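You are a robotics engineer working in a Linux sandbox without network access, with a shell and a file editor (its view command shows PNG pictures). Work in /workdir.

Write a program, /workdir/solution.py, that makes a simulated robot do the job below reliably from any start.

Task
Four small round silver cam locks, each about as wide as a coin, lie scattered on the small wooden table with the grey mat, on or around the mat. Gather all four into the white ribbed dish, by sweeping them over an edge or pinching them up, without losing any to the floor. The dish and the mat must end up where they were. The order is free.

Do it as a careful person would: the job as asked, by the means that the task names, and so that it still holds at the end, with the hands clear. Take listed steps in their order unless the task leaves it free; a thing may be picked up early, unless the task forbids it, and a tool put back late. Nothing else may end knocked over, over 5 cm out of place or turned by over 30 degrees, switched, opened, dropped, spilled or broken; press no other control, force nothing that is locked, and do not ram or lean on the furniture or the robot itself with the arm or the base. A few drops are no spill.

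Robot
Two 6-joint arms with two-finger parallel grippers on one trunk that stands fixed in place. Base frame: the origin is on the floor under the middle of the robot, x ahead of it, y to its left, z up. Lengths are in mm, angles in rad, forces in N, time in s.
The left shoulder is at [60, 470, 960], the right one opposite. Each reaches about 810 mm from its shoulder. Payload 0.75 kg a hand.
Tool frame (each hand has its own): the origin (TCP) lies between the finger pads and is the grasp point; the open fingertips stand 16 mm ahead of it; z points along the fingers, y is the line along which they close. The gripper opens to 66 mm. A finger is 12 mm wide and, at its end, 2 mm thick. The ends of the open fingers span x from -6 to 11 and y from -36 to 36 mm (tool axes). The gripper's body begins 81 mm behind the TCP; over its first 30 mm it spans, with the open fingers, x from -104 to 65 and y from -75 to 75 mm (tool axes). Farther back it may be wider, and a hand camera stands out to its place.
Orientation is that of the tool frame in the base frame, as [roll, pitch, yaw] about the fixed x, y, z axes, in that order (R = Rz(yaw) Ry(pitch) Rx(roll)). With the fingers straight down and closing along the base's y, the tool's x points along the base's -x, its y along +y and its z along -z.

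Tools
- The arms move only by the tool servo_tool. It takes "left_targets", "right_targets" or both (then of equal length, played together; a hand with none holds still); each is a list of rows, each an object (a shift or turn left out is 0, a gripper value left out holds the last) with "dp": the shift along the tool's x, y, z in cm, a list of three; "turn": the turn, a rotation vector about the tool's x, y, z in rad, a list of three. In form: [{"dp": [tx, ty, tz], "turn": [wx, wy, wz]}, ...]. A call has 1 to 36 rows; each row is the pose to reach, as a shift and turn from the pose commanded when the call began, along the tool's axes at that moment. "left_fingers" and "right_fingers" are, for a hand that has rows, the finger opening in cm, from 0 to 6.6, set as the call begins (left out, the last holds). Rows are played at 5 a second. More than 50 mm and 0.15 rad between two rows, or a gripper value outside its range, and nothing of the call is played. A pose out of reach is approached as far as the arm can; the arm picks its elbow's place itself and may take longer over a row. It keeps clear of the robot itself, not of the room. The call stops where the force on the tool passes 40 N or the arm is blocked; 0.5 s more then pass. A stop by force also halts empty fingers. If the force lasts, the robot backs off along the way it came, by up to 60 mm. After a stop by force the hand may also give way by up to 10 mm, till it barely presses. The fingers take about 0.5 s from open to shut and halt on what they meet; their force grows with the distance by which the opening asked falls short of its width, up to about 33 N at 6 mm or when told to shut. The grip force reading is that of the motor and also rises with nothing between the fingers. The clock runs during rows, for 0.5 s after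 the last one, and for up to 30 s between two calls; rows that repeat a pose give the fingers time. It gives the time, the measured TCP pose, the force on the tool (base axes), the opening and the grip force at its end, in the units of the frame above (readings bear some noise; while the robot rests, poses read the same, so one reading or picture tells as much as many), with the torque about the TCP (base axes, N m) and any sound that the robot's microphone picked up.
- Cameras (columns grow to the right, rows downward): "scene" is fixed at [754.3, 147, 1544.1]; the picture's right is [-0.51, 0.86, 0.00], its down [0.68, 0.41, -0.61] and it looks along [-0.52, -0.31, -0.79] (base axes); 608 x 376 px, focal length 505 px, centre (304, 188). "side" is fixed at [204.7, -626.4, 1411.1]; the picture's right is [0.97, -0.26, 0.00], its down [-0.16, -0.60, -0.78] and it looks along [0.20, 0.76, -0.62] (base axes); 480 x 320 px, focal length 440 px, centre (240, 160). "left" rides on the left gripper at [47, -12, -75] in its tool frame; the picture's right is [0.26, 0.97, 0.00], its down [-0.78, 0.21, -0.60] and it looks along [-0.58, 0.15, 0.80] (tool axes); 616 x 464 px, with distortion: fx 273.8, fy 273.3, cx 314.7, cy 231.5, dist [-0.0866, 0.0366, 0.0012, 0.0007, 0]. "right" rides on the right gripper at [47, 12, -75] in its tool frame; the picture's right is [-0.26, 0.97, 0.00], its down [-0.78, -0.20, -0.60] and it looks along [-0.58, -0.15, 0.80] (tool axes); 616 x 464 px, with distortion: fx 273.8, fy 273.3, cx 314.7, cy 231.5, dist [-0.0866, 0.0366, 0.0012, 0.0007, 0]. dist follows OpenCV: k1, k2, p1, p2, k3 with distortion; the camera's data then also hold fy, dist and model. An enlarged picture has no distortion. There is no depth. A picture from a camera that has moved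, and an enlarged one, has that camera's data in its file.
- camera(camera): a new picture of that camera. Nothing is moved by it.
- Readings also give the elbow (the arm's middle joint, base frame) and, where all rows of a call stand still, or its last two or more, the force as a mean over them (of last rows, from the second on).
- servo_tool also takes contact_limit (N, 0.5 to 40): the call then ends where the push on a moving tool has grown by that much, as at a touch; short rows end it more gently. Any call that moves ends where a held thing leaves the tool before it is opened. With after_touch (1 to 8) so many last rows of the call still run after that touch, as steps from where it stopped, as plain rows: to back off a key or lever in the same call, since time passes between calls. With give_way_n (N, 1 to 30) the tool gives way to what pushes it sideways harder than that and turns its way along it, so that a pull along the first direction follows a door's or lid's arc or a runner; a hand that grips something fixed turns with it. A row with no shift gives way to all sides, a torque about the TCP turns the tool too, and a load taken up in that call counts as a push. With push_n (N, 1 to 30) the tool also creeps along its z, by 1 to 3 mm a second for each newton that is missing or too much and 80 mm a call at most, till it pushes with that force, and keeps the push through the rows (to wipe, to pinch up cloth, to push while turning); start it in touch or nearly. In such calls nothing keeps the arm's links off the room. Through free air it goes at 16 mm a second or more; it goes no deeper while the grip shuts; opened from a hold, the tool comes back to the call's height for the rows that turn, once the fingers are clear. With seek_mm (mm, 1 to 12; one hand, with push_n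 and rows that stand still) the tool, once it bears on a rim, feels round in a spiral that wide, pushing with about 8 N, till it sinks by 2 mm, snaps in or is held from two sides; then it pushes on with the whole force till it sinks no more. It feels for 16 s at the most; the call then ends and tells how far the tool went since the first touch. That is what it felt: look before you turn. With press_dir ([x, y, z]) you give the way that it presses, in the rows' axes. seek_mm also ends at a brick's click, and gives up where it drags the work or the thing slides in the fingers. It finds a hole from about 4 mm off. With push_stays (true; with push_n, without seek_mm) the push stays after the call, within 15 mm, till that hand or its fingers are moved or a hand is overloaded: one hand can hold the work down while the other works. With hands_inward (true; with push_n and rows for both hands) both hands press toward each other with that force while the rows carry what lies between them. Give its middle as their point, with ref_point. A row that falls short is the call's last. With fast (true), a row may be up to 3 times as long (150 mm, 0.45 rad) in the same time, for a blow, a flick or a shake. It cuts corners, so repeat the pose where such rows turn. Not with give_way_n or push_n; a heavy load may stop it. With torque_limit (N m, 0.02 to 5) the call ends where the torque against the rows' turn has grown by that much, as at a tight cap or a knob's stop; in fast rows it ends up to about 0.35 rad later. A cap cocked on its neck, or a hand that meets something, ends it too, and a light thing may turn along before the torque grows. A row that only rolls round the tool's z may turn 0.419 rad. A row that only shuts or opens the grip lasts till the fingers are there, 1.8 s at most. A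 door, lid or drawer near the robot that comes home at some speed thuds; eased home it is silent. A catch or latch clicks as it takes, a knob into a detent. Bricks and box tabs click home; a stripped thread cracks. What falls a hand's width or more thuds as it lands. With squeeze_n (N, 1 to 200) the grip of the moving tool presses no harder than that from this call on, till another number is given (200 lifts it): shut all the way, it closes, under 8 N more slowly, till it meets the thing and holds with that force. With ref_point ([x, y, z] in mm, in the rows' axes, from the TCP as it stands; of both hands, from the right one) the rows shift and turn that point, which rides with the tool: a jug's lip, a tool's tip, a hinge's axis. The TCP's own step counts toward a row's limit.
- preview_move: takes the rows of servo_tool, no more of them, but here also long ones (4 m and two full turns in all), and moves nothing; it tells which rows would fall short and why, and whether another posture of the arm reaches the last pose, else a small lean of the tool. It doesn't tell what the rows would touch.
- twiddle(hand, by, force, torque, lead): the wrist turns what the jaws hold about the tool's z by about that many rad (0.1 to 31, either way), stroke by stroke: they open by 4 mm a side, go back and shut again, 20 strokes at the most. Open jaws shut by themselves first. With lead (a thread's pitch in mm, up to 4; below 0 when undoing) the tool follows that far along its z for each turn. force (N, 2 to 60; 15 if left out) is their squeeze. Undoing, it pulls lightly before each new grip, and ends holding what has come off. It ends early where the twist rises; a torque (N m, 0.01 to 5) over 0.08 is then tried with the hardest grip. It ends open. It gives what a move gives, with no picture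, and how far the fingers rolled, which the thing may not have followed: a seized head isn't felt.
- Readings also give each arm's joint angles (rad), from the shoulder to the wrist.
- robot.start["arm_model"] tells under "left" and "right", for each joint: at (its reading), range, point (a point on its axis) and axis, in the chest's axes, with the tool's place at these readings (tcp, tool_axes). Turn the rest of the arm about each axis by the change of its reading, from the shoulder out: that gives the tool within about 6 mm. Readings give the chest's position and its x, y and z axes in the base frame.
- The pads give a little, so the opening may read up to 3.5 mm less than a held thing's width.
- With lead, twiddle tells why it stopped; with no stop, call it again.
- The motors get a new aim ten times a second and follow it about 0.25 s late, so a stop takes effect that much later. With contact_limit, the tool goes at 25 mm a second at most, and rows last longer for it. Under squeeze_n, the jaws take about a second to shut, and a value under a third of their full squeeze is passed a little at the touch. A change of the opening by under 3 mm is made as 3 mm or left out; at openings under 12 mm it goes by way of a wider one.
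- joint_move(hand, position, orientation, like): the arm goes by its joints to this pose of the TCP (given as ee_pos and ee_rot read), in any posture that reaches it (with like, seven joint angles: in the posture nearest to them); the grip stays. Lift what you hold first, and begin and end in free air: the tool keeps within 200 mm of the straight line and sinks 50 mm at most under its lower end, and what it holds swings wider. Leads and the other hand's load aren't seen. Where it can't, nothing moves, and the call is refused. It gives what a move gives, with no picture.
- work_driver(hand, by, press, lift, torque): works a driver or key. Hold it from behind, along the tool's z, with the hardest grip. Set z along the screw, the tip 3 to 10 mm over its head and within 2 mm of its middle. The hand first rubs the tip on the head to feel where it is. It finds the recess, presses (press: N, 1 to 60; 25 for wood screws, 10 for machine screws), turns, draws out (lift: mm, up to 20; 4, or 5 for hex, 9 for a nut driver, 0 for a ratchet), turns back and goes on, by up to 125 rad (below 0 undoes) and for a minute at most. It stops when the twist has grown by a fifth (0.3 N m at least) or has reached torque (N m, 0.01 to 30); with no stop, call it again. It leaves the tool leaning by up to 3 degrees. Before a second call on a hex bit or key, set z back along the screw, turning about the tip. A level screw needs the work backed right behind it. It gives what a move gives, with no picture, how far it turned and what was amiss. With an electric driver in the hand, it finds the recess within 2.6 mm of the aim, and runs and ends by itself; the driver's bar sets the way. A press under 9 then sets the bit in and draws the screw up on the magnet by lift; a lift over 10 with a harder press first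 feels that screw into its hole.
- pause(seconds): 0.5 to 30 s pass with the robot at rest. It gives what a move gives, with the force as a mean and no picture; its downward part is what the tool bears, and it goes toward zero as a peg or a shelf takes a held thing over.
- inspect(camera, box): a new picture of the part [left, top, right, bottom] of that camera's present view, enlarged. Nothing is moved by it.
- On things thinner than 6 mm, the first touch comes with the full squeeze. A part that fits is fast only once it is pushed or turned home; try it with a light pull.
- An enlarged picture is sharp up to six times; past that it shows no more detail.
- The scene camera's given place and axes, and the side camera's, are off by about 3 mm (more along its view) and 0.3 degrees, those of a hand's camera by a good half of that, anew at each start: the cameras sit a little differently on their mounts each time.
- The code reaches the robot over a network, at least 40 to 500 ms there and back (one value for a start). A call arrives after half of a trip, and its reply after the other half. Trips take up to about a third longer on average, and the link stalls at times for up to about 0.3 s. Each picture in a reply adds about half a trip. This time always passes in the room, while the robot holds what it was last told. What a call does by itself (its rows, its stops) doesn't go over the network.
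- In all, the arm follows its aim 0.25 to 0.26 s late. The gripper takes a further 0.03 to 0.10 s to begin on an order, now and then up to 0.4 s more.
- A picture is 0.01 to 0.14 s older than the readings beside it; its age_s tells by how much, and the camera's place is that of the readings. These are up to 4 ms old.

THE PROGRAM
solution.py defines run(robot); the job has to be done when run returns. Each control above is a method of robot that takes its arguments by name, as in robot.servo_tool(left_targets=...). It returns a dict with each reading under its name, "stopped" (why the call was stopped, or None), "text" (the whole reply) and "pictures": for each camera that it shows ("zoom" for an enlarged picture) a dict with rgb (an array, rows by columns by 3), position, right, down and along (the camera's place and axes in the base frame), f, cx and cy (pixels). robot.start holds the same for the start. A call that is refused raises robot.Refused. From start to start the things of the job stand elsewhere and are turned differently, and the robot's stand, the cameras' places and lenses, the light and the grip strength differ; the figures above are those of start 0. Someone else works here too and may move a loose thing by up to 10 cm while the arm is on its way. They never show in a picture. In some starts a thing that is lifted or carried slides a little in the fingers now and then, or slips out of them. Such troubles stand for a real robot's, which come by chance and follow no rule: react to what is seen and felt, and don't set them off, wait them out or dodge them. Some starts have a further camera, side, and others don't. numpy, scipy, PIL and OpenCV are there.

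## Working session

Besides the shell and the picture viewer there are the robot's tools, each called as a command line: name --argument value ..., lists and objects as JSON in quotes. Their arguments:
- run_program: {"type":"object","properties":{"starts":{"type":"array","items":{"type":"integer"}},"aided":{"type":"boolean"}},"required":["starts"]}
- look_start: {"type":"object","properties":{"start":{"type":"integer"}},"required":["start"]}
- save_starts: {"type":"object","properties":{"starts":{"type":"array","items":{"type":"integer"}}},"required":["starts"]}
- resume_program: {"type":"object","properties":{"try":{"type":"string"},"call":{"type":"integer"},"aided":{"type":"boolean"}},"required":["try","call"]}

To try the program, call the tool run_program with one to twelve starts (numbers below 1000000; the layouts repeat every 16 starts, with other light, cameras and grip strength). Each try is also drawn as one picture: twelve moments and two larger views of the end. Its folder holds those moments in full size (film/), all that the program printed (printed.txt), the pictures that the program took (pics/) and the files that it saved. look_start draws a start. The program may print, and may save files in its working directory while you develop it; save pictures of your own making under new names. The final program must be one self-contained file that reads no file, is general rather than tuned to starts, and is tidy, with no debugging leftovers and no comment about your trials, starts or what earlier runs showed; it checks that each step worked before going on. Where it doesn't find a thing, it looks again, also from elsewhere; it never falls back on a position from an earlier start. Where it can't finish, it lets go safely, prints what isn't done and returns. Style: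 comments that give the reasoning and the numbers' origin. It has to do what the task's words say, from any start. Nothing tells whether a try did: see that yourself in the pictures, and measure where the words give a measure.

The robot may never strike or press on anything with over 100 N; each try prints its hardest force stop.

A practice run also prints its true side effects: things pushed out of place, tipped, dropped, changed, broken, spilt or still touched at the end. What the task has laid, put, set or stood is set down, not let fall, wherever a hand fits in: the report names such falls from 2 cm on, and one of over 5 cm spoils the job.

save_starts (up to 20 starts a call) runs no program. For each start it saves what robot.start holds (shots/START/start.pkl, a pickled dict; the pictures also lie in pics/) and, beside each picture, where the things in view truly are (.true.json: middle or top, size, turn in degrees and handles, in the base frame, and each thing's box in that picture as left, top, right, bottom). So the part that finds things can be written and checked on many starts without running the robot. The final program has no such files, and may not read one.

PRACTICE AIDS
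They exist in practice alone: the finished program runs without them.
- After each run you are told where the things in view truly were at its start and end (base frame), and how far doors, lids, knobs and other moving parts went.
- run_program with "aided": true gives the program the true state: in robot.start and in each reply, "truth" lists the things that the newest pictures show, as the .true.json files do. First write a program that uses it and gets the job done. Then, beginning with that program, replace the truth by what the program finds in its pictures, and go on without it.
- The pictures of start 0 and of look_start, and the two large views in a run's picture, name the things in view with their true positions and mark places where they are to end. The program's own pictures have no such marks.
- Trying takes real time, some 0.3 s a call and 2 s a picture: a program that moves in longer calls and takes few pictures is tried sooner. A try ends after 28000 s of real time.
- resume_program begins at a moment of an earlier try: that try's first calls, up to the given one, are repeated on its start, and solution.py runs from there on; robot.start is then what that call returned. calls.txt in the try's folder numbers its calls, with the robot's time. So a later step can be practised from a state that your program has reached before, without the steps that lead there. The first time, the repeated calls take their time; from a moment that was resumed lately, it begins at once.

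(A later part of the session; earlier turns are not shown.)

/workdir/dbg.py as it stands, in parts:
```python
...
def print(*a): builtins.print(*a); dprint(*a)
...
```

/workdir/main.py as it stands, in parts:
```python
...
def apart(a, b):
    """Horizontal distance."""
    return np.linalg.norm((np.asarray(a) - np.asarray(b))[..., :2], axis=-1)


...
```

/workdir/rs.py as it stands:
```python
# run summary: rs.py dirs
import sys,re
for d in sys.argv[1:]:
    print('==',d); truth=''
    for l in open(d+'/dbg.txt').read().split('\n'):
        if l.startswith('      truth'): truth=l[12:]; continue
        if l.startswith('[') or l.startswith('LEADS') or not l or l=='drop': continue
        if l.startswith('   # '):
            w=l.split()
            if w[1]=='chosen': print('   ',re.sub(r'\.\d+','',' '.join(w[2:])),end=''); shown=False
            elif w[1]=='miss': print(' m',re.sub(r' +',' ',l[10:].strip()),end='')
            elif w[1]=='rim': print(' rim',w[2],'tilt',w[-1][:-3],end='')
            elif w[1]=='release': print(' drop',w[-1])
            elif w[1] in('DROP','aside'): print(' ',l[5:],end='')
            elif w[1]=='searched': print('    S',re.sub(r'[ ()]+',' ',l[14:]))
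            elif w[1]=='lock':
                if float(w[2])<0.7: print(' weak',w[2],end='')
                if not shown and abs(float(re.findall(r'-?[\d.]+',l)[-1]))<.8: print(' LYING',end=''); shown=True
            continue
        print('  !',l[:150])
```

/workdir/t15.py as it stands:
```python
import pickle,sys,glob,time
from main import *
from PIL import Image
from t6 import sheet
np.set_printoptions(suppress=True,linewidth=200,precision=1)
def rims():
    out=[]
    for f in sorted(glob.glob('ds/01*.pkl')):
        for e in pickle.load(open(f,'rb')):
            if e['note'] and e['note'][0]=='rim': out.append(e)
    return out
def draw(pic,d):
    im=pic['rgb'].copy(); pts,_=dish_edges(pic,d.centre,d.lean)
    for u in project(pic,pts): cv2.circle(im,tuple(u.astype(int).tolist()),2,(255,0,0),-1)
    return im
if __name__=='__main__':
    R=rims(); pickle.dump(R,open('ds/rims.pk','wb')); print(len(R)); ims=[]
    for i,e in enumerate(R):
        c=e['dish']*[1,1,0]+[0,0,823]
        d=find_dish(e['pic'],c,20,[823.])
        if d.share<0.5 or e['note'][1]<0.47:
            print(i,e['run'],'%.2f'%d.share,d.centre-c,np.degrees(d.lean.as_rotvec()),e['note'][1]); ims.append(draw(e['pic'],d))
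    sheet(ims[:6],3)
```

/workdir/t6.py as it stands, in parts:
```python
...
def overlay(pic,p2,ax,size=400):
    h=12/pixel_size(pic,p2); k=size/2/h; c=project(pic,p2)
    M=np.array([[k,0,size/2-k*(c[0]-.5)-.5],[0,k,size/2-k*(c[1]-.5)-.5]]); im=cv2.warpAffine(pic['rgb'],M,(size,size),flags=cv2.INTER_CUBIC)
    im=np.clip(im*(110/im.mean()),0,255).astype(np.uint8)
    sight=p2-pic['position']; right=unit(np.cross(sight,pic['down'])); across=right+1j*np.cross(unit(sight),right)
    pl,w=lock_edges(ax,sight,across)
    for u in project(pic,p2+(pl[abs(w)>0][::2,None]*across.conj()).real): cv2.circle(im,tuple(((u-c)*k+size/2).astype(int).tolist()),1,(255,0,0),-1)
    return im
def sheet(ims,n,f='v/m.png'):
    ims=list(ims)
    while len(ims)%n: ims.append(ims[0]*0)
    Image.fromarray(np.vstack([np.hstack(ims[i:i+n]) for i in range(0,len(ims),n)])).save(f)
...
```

run_program --starts '[212,213,214,215,216,218]' --aided true

```text
start 212: the program ran to its end; ended at 871 s after 362 calls; force stops 1, the hardest at 40 N; side effects: cam on the floor; picture: runs/013_start212/film.png
truly, at the start (base frame, mm): cam lock middle [559.0, -70.0, 794.0], turned -90.0 degrees; ramekin middle [489.0, -190.0, 803.0], turned 0.0 degrees; cam lock middle [519.0, -10.0, 794.0], turned -90.0 degrees; cam lock middle [469.0, -70.0, 794.0], turned -90.0 degrees; cam lock middle [429.0, -10.0, 794.0], turned -90.0 degrees; heatproof iron mat middle [519.0, -30.0, 784.0], turned -90.0 degrees; lift platform middle [548.0, -100.0, 760.0], slid to -0.0 (shut 0.0, open 500.0)
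truly, at the end (base frame, mm): cam lock middle [515.0, -132.0, 786.0], turned 3.0 degrees; ramekin middle [489.0, -190.0, 803.0], turned 0.0 degrees; cam lock middle [506.0, -186.0, 794.0], turned -125.0 degrees; cam lock middle [491.0, -202.0, 794.0], turned -133.0 degrees; cam lock middle [31.0, -762.0, 8.0], turned -111.0 degrees; heatproof iron mat middle [523.0, -33.0, 784.0], turned -90.0 degrees; lift platform middle [548.0, -100.0, 760.0], slid to -0.0 (shut 0.0, open 500.0)
truly, parts that move: lift platform slides from 0 (shut) to 500 (open) mm: -0 at the start, -0 to -0 on the way, -0 at the end; cabinet lift crank turns from 0 (shut) to 360 (open) degrees: -0 at the start, -0 to -0 on the way, -0 at the end
the lock is no longer in its place
drop
the lock has slipped out
drop
the lock has slipped out
drop
the lock has slipped out
the right arm stopped: stopped in row 4 (right hand): the force on the tool passed its limit at 40 N (the readings are from after the stop); the commanded pose is now the measured one
the lock is no longer in its place
the lock is no longer in its place
the lock is no longer in its place
the lock is no longer in its place
Not done: 2 of 4 cam locks show in the dish, 1 on the table.

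start 213: the program ran to its end; ended at 574 s after 271 calls; force stops 0; side effects: none; picture: runs/013_start213/film.png
truly, at the start (base frame, mm): cam lock middle [640.0, 109.0, 794.0], turned -90.0 degrees; ramekin middle [570.0, -11.0, 803.0], turned 0.0 degrees; cam lock middle [600.0, 169.0, 794.0], turned -90.0 degrees; cam lock middle [550.0, 109.0, 794.0], turned -90.0 degrees; cam lock middle [510.0, 169.0, 794.0], turned -90.0 degrees
truly, at the end (base frame, mm): cam lock middle [608.0, 28.0, 788.0], turned -174.0 degrees; ramekin middle [570.0, -11.0, 803.0], turned 0.0 degrees; cam lock middle [540.0, -13.0, 794.0], turned 153.0 degrees; cam lock middle [571.0, -35.0, 794.0], turned -63.0 degrees; cam lock middle [583.0, -25.0, 794.0], turned -97.0 degrees; heatproof iron mat middle [600.0, 148.0, 784.0], turned -90.0 degrees
truly, parts that move: lift platform slides from 0 (shut) to 500 (open) mm: -0 at the start, -0 to -0 on the way, -0 at the end; cabinet lift crank turns from 0 (shut) to 360 (open) degrees: -0 at the start, -0 to -0 on the way, -0 at the end
the lock is no longer in its place
drop
the lock has slipped out
drop
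the lock has slipped out
drop
the lock has slipped out
the lock is not where it was seen
the lock is not where it was seen
Not done: 3 of 4 cam locks show in the dish, 3 on the table.

start 214: the program ran to its end; ended at 872 s after 468 calls; force stops 0; side effects: none; picture: runs/013_start214/film.png
truly, at the start (base frame, mm): cam lock middle [578.0, -20.0, 794.0], turned -90.0 degrees; ramekin middle [508.0, -140.0, 803.0], turned 0.0 degrees; cam lock middle [538.0, 40.0, 794.0], turned -90.0 degrees; cam lock middle [488.0, -20.0, 794.0], turned -90.0 degrees; cam lock middle [448.0, 40.0, 794.0], turned -90.0 degrees; heatproof iron mat middle [538.0, 20.0, 784.0], turned -90.0 degrees; lift platform middle [567.0, -50.0, 760.0], slid to -0.0 (shut 0.0, open 500.0)
truly, at the end (base frame, mm): cam lock middle [527.0, -149.0, 796.0], turned -90.0 degrees; ramekin middle [508.0, -140.0, 803.0], turned 0.0 degrees; cam lock middle [512.0, -155.0, 794.0], turned -131.0 degrees; cam lock middle [521.0, -122.0, 794.0], turned -80.0 degrees; cam lock middle [493.0, -133.0, 796.0], turned -79.0 degrees; heatproof iron mat middle [536.0, 33.0, 784.0], turned -92.0 degrees
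truly, parts that move: lift platform slides from 0 (shut) to 500 (open) mm: -0 at the start, -0 to -0 on the way, -0 at the end; cabinet lift crank turns from 0 (shut) to 360 (open) degrees: -0 at the start, -0 to -0 on the way, -0 at the end
the lock is no longer in its place
the lock is not where it was seen
drop
the lock has slipped out
drop
the lock has slipped out
drop
the lock has slipped out
the lock is no longer in its place
the lock is no longer in its place
the lock is no longer in its place
the lock is not where it was seen
the lock is not where it was seen
All four cam locks are in the dish.

start 215: the program ran to its end; ended at 1002 s after 485 calls; force stops 0; side effects: none; picture: runs/013_start215/film.png
truly, at the start (base frame, mm): cam lock middle [610.0, -20.0, 794.0], turned -90.0 degrees; ramekin middle [540.0, -140.0, 803.0], turned 0.0 degrees; cam lock middle [570.0, 40.0, 794.0], turned -90.0 degrees; cam lock middle [520.0, -20.0, 794.0], turned -90.0 degrees; cam lock middle [480.0, 40.0, 794.0], turned -90.0 degrees; heatproof iron mat middle [570.0, 20.0, 784.0], turned -90.0 degrees
truly, at the end (base frame, mm): cam lock middle [537.0, -126.0, 794.0], turned -44.0 degrees; ramekin middle [540.0, -140.0, 803.0], turned 0.0 degrees; cam lock middle [558.0, -134.0, 794.0], turned -103.0 degrees; cam lock middle [531.0, -143.0, 794.0], turned -16.0 degrees; cam lock middle [546.0, -152.0, 794.0], turned -20.0 degrees
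truly, parts that move: lift platform slides from 0 (shut) to 500 (open) mm: -0 at the start, -0 to -0 on the way, -0 at the end; cabinet lift crank turns from 0 (shut) to 360 (open) degrees: -0 at the start, -0 to -0 on the way, -0 at the end
drop
the lock has slipped out
drop
the lock has slipped out
drop
the lock has slipped out
the lock is not where it was seen
the lock is not where it was seen
the lock is not where it was seen
the lock is not where it was seen
the lock is not where it was seen
the lock is not where it was seen
All four cam locks are in the dish.

start 216: the program ran to its end; ended at 405 s after 179 calls; force stops 0; side effects: none; picture: runs/013_start216/film.png
truly, at the start (base frame, mm): cam lock middle [640.0, 105.0, 794.0], turned -90.0 degrees; ramekin middle [570.0, -15.0, 803.0], turned 0.0 degrees; cam lock middle [600.0, 165.0, 794.0], turned -90.0 degrees; cam lock middle [550.0, 105.0, 794.0], turned -90.0 degrees; cam lock middle [510.0, 165.0, 794.0], turned -90.0 degrees
truly, at the end (base frame, mm): cam lock middle [567.0, -32.0, 796.0], turned 7.0 degrees; ramekin middle [570.0, -15.0, 803.0], turned 0.0 degrees; cam lock middle [548.0, 4.0, 795.0], turned 162.0 degrees; cam lock middle [578.0, -13.0, 794.0], turned 32.0 degrees; cam lock middle [583.0, -30.0, 794.0], turned -95.0 degrees; heatproof iron mat middle [601.0, 145.0, 784.0], turned -90.0 degrees
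truly, parts that move: lift platform slides from 0 (shut) to 500 (open) mm: -0 at the start, -0 to -0 on the way, -0 at the end; cabinet lift crank turns from 0 (shut) to 360 (open) degrees: -0 at the start, -0 to -0 on the way, -0 at the end
drop
the lock has slipped out
drop
the lock has slipped out
drop
the lock has slipped out
All four cam locks are in the dish.

start 218: the program ran to its end; ended at 817 s after 412 calls; force stops 0; side effects: none; picture: runs/013_start218/film.png
truly, at the start (base frame, mm): cam lock middle [583.0, -20.0, 794.0], turned -90.0 degrees; ramekin middle [513.0, -140.0, 803.0], turned 0.0 degrees; cam lock middle [543.0, 40.0, 794.0], turned -90.0 degrees; cam lock middle [493.0, -20.0, 794.0], turned -90.0 degrees; cam lock middle [453.0, 40.0, 794.0], turned -90.0 degrees; heatproof iron mat middle [543.0, 20.0, 784.0], turned -90.0 degrees; lift platform middle [572.0, -50.0, 760.0], slid to -0.0 (shut 0.0, open 500.0)
truly, at the end (base frame, mm): cam lock middle [521.0, -123.0, 794.0], turned -50.0 degrees; ramekin middle [513.0, -140.0, 803.0], turned 0.0 degrees; cam lock middle [494.0, -139.0, 795.0], turned 40.0 degrees; cam lock middle [522.0, -155.0, 796.0], turned -117.0 degrees; cam lock middle [538.0, -142.0, 794.0], turned 97.0 degrees
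truly, parts that move: lift platform slides from 0 (shut) to 500 (open) mm: -0 at the start, -0 to -0 on the way, -0 at the end; cabinet lift crank turns from 0 (shut) to 360 (open) degrees: -0 at the start, -0 to -0 on the way, -0 at the end
drop
the lock has slipped out
drop
the lock has slipped out
drop
the lock has slipped out
the lock is not where it was seen
the lock is no longer in its place
the lock is not where it was seen
the lock is not where it was seen
All four cam locks are in the dish.
```

```bash
cd /workdir && python rs.py runs/013_start{212,213,214,215,218} | cut -c1-190
```

```text
== runs/013_start212
    right [427 -11 787] 10 weak 0.08 LYING  ! the lock is no longer in its place
    right [420 -81 787] 10 m [ 0.5 0.9 -0.6]  DROP at [-16.  45.  37.]  ! the lock has slipped out
    right [467 -70 787] 10 m [-0.1 0.8 -1.2]  DROP at [-4. 71. 34.]  ! the lock has slipped out
    right [557 -70 787] 22 m [-2.1 2.2 -2.8]  DROP at [38. 54. 34.]  ! the lock has slipped out
    right [517 -11 787] 25 m [-2.3 -0.1 -3.2] rim 0.62 tilt 15 drop -0.69
    right [ 477 -128 779] -5 m [-0.3 2.9 -0.1]  ! TEXT ['heard: thud, thud, thud, thud'] None
 rim 0.65 tilt -5 drop -0.24
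    right [ 513 -133. 779] -5 weak 0.69  ! TEXT ['stopped in row 4 (right hand): the force on the tool passed its limit at 40 N (the readings are from after the stop); the commanded pose is 
  ! the right arm stopped: stopped in row 4 (right hand): the force on the tool passed its limit at 40 N (the readings are from after the stop); the comma
    right [ 513 -133. 779] -5 weak 0.38  ! the lock is no longer in its place
    right [ 513 -133. 779] -2 weak 0.65 weak 0.40  ! the lock is no longer in its place
    right [ 513 -133 779] -2 weak 0.63 weak 0.37 LYING  ! the lock is no longer in its place
    S [ 415.4 -102.9 773.3] [ [ 513., -133., 779.] , 0.67 , [ 496., -151., 779.] , 0.55 ]
    S [ 564.4 -106.9 773.3] [ [ 513., -133., 779.] , 0.67 , [ 496., -151., 779.] , 0.55 ]
    S [ 413.4 -287.6 773.3] [ [ 513., -133., 779.] , 0.67 , [ 496., -151., 779.] , 0.55 ]
    S [413.4 77.7 773.3] [ [ 513., -133., 779.] , 0.67 , [ 496., -151., 779.] , 0.55 ]
    S [ 593.4 -286.3 773.3] [ [ 513., -133., 779.] , 0.67 , [ 496., -151., 779.] , 0.55 ]
    S [597.4 84.4 773.3] [ [ 513., -133., 779.] , 0.67 , [ 496., -151., 779.] , 0.55 , [491., 166., 779.] , 0.65 ]
    left [491. 166 779] 25 weak 0.68 LYING weak 0.45  ! the lock is no longer in its place
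    S [ 507.4 -168.9 773.3] [ [ 514., -133., 779.] , 0.67 ]
    S [507.4 -28.9 773.3] [ [ 514., -133., 779.] , 0.67 ]
    S [ 379.4 -168.9 773.3] [ [ 514., -133., 779.] , 0.67 ]
    S [379.4 -28.9 773.3] [ [ 514., -133., 779.] , 0.67 ]
    S [ 635.4 -168.9 773.3] [ [ 514., -133., 779.] , 0.67 ]
    S [635.4 -28.9 773.3] [ [ 514., -133., 779.] , 0.67 ]
    S [ 507.4 -308.9 773.3] [ [ 514., -133., 779.] , 0.67 ]
    S [507.4 111.1 773.3] [ [ 514., -133., 779.] , 0.67 ]
    S [ 379.4 -308.9 773.3] [ [ 514., -133., 779.] , 0.67 ]
    S [379.4 111.1 773.3] [ [ 514., -133., 779.] , 0.67 ]
    S [ 635.4 -308.9 773.3] [ [ 514., -133., 779.] , 0.67 ]
    S [634.7 111.1 773.3] [ [ 514., -133., 779.] , 0.67 ]
  ! Not done: 2 of 4 cam locks show in the dish, 1 on the table.
== runs/013_start213
    left [636. 101 793] 40 weak 0.11 LYING  ! the lock is no longer in its place
    left [654 189 793] 37 m [-0.7 -0.3 -1.9]  DROP at [39. 99. -8.]  ! the lock has slipped out
    left [545 101 793] 34 m [ 0.2 -0.1 0.9]  DROP at [-9. 91. 15.]  ! the lock has slipped out
    left [596. 161 793] 34 m [ 0. -2. -1.]  DROP at [12. 50. 36.]  ! the lock has slipped out
    left [506 161 793] 28 m [1. 0.5 0. ] rim 0.73 tilt 45 drop 13.12
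    left [559 50 785] 40 m [ 1.3 -0.1 -1.2] rim 0.36 tilt 50 drop 20.85
    S [508.9 36.5 779.6] [ [604., 20., 786.] , 0.85 ]
    S [687.9 68.5 779.6] [ [604., 20., 786.] , 0.85 , [603., 35., 786.] , 0.84 , [582., 155., 794.] , 0.65 ]
    left [582. 155 793] 34  ! the lock is not where it was seen
    S [505.9 68.5 779.6] [ [604., 20., 786.] , 0.81 ]
    S [686.9 78.5 779.6] [ [604., 20., 786.] , 0.81 , [603., 35., 786.] , 0.79 , [581., 163., 794.] , 0.71 ]
    left [580 162 793] 40  ! the lock is not where it was seen
    S [502.9 78.5 779.6] [ [604., 20., 786.] , 0.81 ]
    S [686.9 78.5 779.6] [ [604., 20., 786.] , 0.81 , [603., 35., 786.] , 0.8 , [579., 160., 794.] , 0.62 ]
    S [ 502.9 -104.2 779.6] [ [604., 20., 786.] , 0.81 , [603., 35., 786.] , 0.8 , [579., 160., 794.] , 0.62 ]
    S [ 685.9 -110.9 779.6] [ [604., 20., 786.] , 0.81 , [603., 35., 786.] , 0.8 , [579., 160., 794.] , 0.62 ]
    S [499.9 2.5 779.6] [ [604., 20., 786.] , 0.81 , [603., 35., 786.] , 0.8 , [579., 160., 794.] , 0.62 ]
    S [685.9 2.5 779.6] [ [604., 20., 786.] , 0.81 , [603., 35., 786.] , 0.8 , [579., 160., 794.] , 0.62 ]
    S [499.9 142.5 779.6] [ [604., 20., 786.] , 0.81 , [603., 35., 786.] , 0.8 , [579., 160., 794.] , 0.62 ]
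    S [685.9 142.5 779.6] [ [604., 20., 786.] , 0.81 , [603., 35., 786.] , 0.8 , [579., 160., 794.] , 0.62 ]
    S [499.9 286. 779.6] [ [604., 20., 786.] , 0.81 , [603., 35., 786.] , 0.8 , [579., 160., 794.] , 0.62 ]
    S [685.9 286. 779.6] [ [604., 20., 786.] , 0.81 , [603., 35., 786.] , 0.8 , [579., 160., 794.] , 0.62 ]
  ! Not done: 3 of 4 cam locks show in the dish, 3 on the table.
== runs/013_start214
    right [481 -16 785] 19 weak 0.08 LYING  ! the lock is no longer in its place
    S [ 571.7 -125.8 771.8] [ [ 522., -199., 786.] , 0.71 ]
    right [ 522 -198 785] 25  ! the lock is not where it was seen
    S [ 601.7 -141.8 771.8] [ [590., -43., 786.] , 0.82 ]
    right [590 -43 785] 31 m [ 2.2 -1.7 1.4]  DROP at [40. 73. 10.]  ! the lock has slipped out
    right [441 44. 785] 25 m [ 6.8 -4.2 0.9] m [-1.5 1.7 0.9]  DROP at [-21.  87.  14.]  ! the lock has slipped out
    right [482 -40 785] 16 weak 0.64 LYING weak 0.66 m [ 0. -4.7 -0. ]  DROP at [-1. 65. 34.]  ! the lock has slipped out
    right [490 46 785] 34 m [-1.1 -4.3 0.4] rim 0.62 tilt 20 drop 0.72
    right [532 44. 785] 40 m [ 3.9 -3.2 1.3] m [0.2 1.3 0.9] rim 0.66 tilt 20 drop 1.58
    right [539 -73 785] 13 weak 0.37 LYING  ! the lock is no longer in its place
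    right [539 -73 785] 13 weak 0.25 LYING  ! the lock is no longer in its place
    right [539 -73 785] 13 weak 0.23 LYING  ! the lock is no longer in its place
    left [539 -73 785] 52 weak 0.67 m [ 0. -0.4 1.3]  aside [505.8   2.7 800.4] 50.00    right [508 -8 785] 25 m [ 0.6 -3.9 2.8] rim 0.65 tilt 25 drop 6.49
    S [ 634.7 -136.3 771.8] [ [ 540., -166., 778.] , 0.79 , [ 538., -177., 778.] , 0.67 ]
    right [ 538 -177 777] 25  ! the lock is not where it was seen
    S [ 546.7 -136.3 771.8] [ [ 531., -170., 778.] , 0.88 , [ 546., -166., 778.] , 0.77 , [ 530., -189., 778.] , 0.61 , [ 539., -138., 778.] , 0.82 ]
    right [ 530 -188 777] 43  ! the lock is not where it was seen
    left [493 -78 785] 52 LYING weak 0.64 m [ 1.3 -1.1 2.5]  aside [507.1   2.3 803. ] 50.00    right [511 -9 785] 25 LYING m [-2.5 -1.9 0.5] rim 0.57 tilt 0 drop 1.38
  ! All four cam locks are in the dish.
== runs/013_start215
    right [522 -18. 794] 25 m [ 0.8 -0.3 -1.4]  DROP at [-4. 54. 35.]  ! the lock has slipped out
    right [482 42 794] 31 m [ 0.5 -1.4 0.9]  DROP at [-21.  85.  19.]  ! the lock has slipped out
    right [526 -42 794] 25 m [-0.9 0.4 0.2]  DROP at [-8. 60. 35.]  ! the lock has slipped out
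    right [571 42 794] 46 m [ 0.3 -0. -0.6] rim 0.67 tilt 25 drop -0.11
    right [612 -18. 794] 46 m [-0.3 0.9 1.8] rim 0.69 tilt 25 drop 1.54
    left [537 -71 786] 52 weak 0.68 m [-1.7 0.1 2.7]  aside [455.4 -13.5 810.3] 50.00    right [465 -25 794] 13 m [-0.1 -0.7 2.3] rim 0.69 tilt 5 drop 0.25
    S [464. -49.4 780.1] [ [ 504., -114., 786.] , 1.02 ]
    S [ 464. -131.4 780.1] [ [ 504., -114., 786.] , 1.02 ]
    S [ 603. -131.4 780.1] [ [ 504., -114., 786.] , 1.02 , [ 539., -181., 786.] , 0.66 ]
    S [648. 8.6 780.1] [ [ 504., -114., 786.] , 1.02 , [ 539., -181., 786.] , 0.66 , [589., 103., 786.] , 0.57 , [698., 84., 786.] , 0.52 , [554., 99., 794.] , 0.71 ]
    left [554. 99 794] 46  ! the lock is not where it was seen
    S [ 477. -125.4 780.1] [ [ 500., -114., 786.] , 0.94 ]
    S [477. 18.6 780.1] [ [ 500., -114., 786.] , 0.94 ]
    S [ 556. -125.4 780.1] [ [ 500., -114., 786.] , 0.94 , [ 458., -199., 786.] , 0.6 ]
    right [ 457 -198 786] 10  ! the lock is not where it was seen
    S [ 556. -125.4 780.1] [ [ 535., -186., 786.] , 0.53 ]
    S [556. 18.6 780.1] [ [ 535., -186., 786.] , 0.53 , [491., -93., 786.] , 0.88 , [461., 119., 786.] , 0.66 ]
    right [490 -92 786] 25  ! the lock is not where it was seen
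    S [ 556. -125.4 780.1] []
    S [556. 18.6 780.1] [ [491., -93., 786.] , 0.89 , [458., 118., 786.] , 0.64 ]
    right [458 118 786] 46  ! the lock is not where it was seen
    S [ 556. -125.4 780.1] []
    S [556. 18.6 780.1] [ [491., -92., 786.] , 0.74 , [465., 115., 786.] , 0.66 , [456., 121., 786.] , 0.67 ]
    right [491 -92 786] 25  ! the lock is not where it was seen
    S [ 556. -125.4 780.1] []
    S [556. 18.6 780.1] [ [456., 120., 786.] , 0.66 , [491., -93., 786.] , 0.88 ]
    right [456 119 786] 46  ! the lock is not where it was seen
    S [ 556. -125.4 780.1] []
    S [556. 18.6 780.1] [ [491., -93., 786.] , 0.83 , [463., 115., 786.] , 0.66 ]
    right [490 -92 786] 13 m [-0.1 -2. 0.7] rim 0.64 tilt 5 drop 9.14
  ! All four cam locks are in the dish.
== runs/013_start218
    right [489 -21 790] 19 m [-0.5 0.8 -2.8]  DROP at [-12.  86.  15.]  ! the lock has slipped out
    right [451 37 790] 25 m [-1.2 0.7 -2.5]  DROP at [-23.  85.  11.]  ! the lock has slipped out
    right [542 36 790] 40 m [-0.6 1.1 -1.8]  DROP at [12. 79. 17.]  ! the lock has slipped out
    right [582 -23 790] 40 m [ 1. 0.4 -1.3] rim 0.51 tilt 20 drop 0.54
    right [470 -63 782] 4 LYING m [ 0.7 -1.5 3.7] m [ 0.6 -3.1 3.1] m [ 0.3 -0.7 3.2] rim 0.64 tilt 10 drop 0.08
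    right [517 -65 782] 34 weak 0.65 LYING m [-2.3 -0.8 7.5] m [ 3.1 -1. 5.8] m [ 4.6 -3.2 0.9] rim 0.68 tilt 0 drop 0.53
    S [451.1 -55.6 776.5] [ [493., -71., 783.] , 0.75 ]
    right [492 -71 782] -2  ! the lock is not where it was seen
    S [451.1 -47.6 776.5] [ [492., -71., 783.] , 0.78 ]
    right [491 -70 782] 4 LYING weak 0.43  ! the lock is no longer in its place
    S [451.1 -47.6 776.5] [ [492., -71., 783.] , 0.56 ]
    S [631.1 -47.6 776.5] [ [492., -71., 783.] , 0.56 ]
    S [450.1 26.9 776.5] [ [492., -71., 783.] , 0.56 ]
    S [636.1 26.9 776.5] [ [492., -71., 783.] , 0.56 , [532., 120., 783.] , 0.57 ]
    left [531 120 782] 40  ! the lock is not where it was seen
    S [447.1 26.9 776.5] []
    S [635.1 26.9 776.5] [ [535., 118., 783.] , 0.54 ]
    left [534 118 782] 40  ! the lock is not where it was seen
    S [447.1 26.9 776.5] []
    S [635.1 26.9 776.5] [ [536., 118., 783.] , 0.53 ]
    S [ 447.1 -114.1 776.5] [ [536., 118., 783.] , 0.53 , [496., -70., 783.] , 0.76 ]
    right [495 -69 782] 22 weak 0.56 LYING weak 0.66 m [-0.3 1.6 1.6] rim 0.64 tilt 20 drop 6.47
  ! All four cam locks are in the dish.
```

```bash
cd /workdir && grep -n -B16 -A3 "thud" runs/013_start212/dbg.txt | cut -c1-200 | grep -v "# dish\|# inside"; cat > t30.py <<'EOF'
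from t15 import *
from t6 import overlay
ims=[]
for n in sys.argv[1:]:
    L=pickle.load(open('runs/%s/log.pkl'%n,'rb')); done=[]
    for i,(nm,a,r) in enumerate(L):
        if nm=='note' and a[0]=='lock' and a[1]<.67 and L[i-1][0]=='inspect':
            pic=L[i-1][2]['pictures']['zoom']; T=[(np.array(o['centre']),o['tilt']) for o in L[i-1][2]['truth'] if o['name']=='cam lock']
            near=[t for t in T if apart(t[0],a[2])<25]
            if near and sum(apart(near[0][0],q)<5 for q in done)<2:
                done.append(near[0][0]); print(len(ims),n,i,'%.2f'%a[1],a[2],a[4],near[0]); ims.append(overlay(pic,a[2],a[4],300))
sheet(ims[:18],6)
EOF
python t30.py 013_start212 013_start214 013_start215 013_start218
```

```text
98-   # chosen right [ 477.1 -128.3  779.3] -5.00
99-[120] t263.7 r to [ 476. -119.  865.] miss rtz [ 1.7 -0.3  1.1] rot 0.6 q4 0.96 F [-30.   0.  -4.] w 31.5 lead [  0  -3 -20  -4   8   1]
100-      truth [(470.0, -138.0, 786.0, 0), (482.0, -131.0, 786.0, 0), (506.0, -186.0, 794.0, 0), (515.0, -132.0, 786.0, 180)]
101-   # lock 0.87 [ 478.8 -135.2  787.2] [ 1.6 -6.9  8. ] [ 0. -0.  1.]
102-[122] t269.1 r to [ 479. -120.  864.] miss rtz [ 0.9 -1.6  0.2] rot 0.4 q4 0.77 F [-34.  -2.  -2.] w 31.5 lead [  2  -6 -15  -1   4  -1]
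103-[123] t271.7 r to [ 479. -127.  824.] miss rtz [ 0.2  0.2 -2.7] rot 0.2 q4 0.89 F [10.  1.  5.] w 31.5 lead [ 0 -9  4 -3 -5 -2]
104-   # lock 0.90 [ 481.4 -135.9  786.2] [ 2.7 -0.6 -1. ] [-0.  0.  1.]
105-[125] t274.8 r to [ 482. -128.  810.] miss rtz [1.4 1.5 0.8] rot 0.3 q4 0.88 F [-26.   0.   2.] w 31.5 lead [ -2 -12  -6  -5 -13  -2]
106-[126] t276.6 r to [ 482. -128.  810.] miss rtz [ 2.3  0.6 -1. ] rot 0.6 q4 0.89 F [28.  2. -5.] w 31.5 lead [ -2 -49   7  -4  -1  -5]
107-[127] t278.5 r to [ 482. -128.  810.] miss rtz [-2.1 -1.  -2.3] rot 0.6 q4 0.90 F [20.  2. -6.] w 31.5 lead [ -1 -50   1   1   2  -5]
108-[128] t280.5 r to [ 482. -128.  810.] miss rtz [ 0.7 -0.4 -0.3] rot 0.2 q4 0.89 F [-6.  0. -7.] w 31.5 lead [ -1 -51  -9   5  -3  -7]
109-[129] t282.9 r to [ 482. -128.  797.] miss rtz [1.6 2.3 8.3] rot 0.7 q4 0.90 F [ 9.  2. 12.] w 32.0 lead [ -4   4   5   0 -10   3]
110-[130] t285.2 r to [ 482. -128.  794.] miss rtz [-0.2  0.4  2.4] rot 0.5 q4 0.91 F [15.  2. 10.] w 31.8 lead [-3  0 -8  0  2  1]
111-      truth [(470.0, -138.0, 787.0, 90), (483.0, -130.0, 786.0, 0), (506.0, -186.0, 794.0, 0), (515.0, -132.0, 786.0, 180)]
112-   # lock 0.98 [ 483.9 -135.5  785.7] [ 2.5  0.4 -0.5] [-0. -0.  1.]
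113-   # miss [-0.3  2.9 -0.1]
114:TEXT ['heard: thud, thud, thud, thud'] None
115-[133] t296.3 r to [ 492. -197.  853.] miss rtz [-0.   0.7  0.3] rot 0.7 q4 1.17 F [27.  1. -2.] w 13.5 lead [ -4 -48   0   0  -1   7]
116-      truth [(31.0, -762.0, 8.0, 90), (487.0, -198.0, 843.0, 16), (506.0, -186.0, 794.0, 0), (515.0, -132.0, 786.0, 180)]
117-   # rim 0.65 [ 489.1 -195.4  824.1] [1. 1. 0.] -5.00
0 013_start212 235 0.38 [ 516.2 -136.6  787.3] [0. 0. 1.] (array([ 515., -132.,  786.]), 180)
1 013_start212 255 0.65 [ 513.5 -135.2  786.7] [-0.1  0.   1. ] (array([ 515., -132.,  786.]), 180)
2 013_start214 148 0.64 [500.4 -43.4 795.1] [0.9 0.4 0.1] (array([491., -46., 796.]), 90)
3 013_start214 152 0.66 [494.3 -44.  794.2] [0.9 0.4 0. ] (array([491., -46., 796.]), 90)
4 013_start214 277 0.37 [550.9 -59.1 765.5] [0.2 1.  0. ] (array([540., -72., 786.]), 0)
5 013_start214 307 0.25 [543.2 -63.6 781.7] [0.2 1.  0. ] (array([540., -72., 786.]), 0)
6 013_start214 531 0.64 [500.2 -75.  793.6] [ 1.   0.2 -0.1] (array([496., -80., 788.]), 90)
7 013_start218 205 0.65 [517.3 -60.7 788.8] [-0.8  0.5 -0. ] (array([522., -64., 787.]), 90)
8 013_start218 319 0.43 [482.2 -64.4 774.3] [1.  0.1 0.1] (array([492., -75., 787.]), 90)
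9 013_start218 485 0.56 [487.5 -71.2 789.9] [0.6 0.8 0. ] (array([492., -75., 787.]), 90)
```

View /workdir/v/m.png

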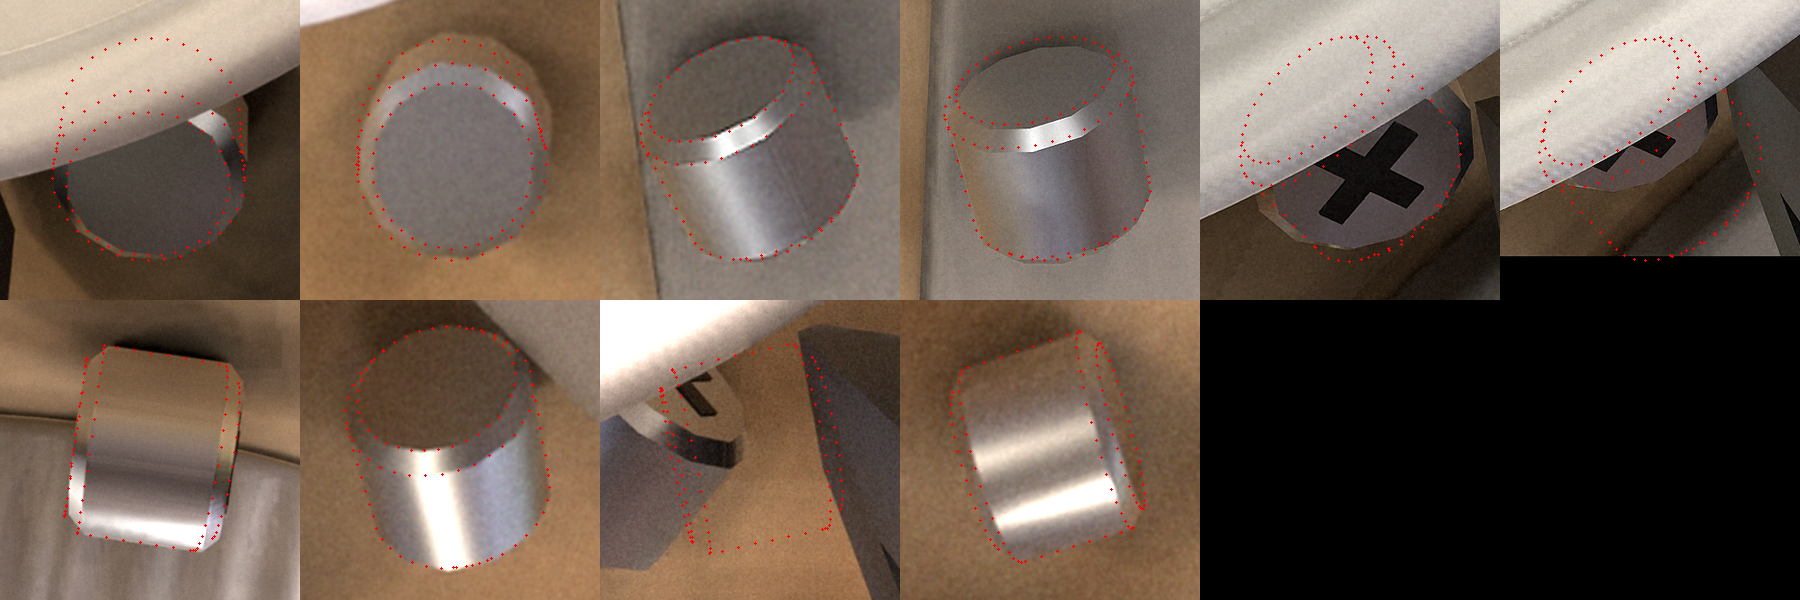

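save_starts --starts '[5003,70021,123456,500001,999983,31337,777777,250010]'

```text
shots/5003: start.pkl, pics/000_scene.true.json, pics/000_right.true.json, pics/000_left.true.json, pics/000_side.true.json
shots/70021: start.pkl, pics/000_scene.true.json, pics/000_right.true.json, pics/000_left.true.json, pics/000_side.true.json
shots/123456: start.pkl, pics/000_scene.true.json, pics/000_right.true.json, pics/000_left.true.json, pics/000_side.true.json
shots/500001: start.pkl, pics/000_scene.true.json, pics/000_right.true.json, pics/000_left.true.json, pics/000_side.true.json
shots/999983: start.pkl, pics/000_scene.true.json, pics/000_right.true.json, pics/000_left.true.json, pics/000_side.true.json
shots/31337: start.pkl, pics/000_scene.true.json, pics/000_right.true.json, pics/000_left.true.json, pics/000_side.true.json
shots/777777: start.pkl, pics/000_scene.true.json, pics/000_right.true.json, pics/000_left.true.json, pics/000_side.true.json
shots/250010: start.pkl, pics/000_scene.true.json, pics/000_right.true.json, pics/000_left.true.json, pics/000_side.true.json
```

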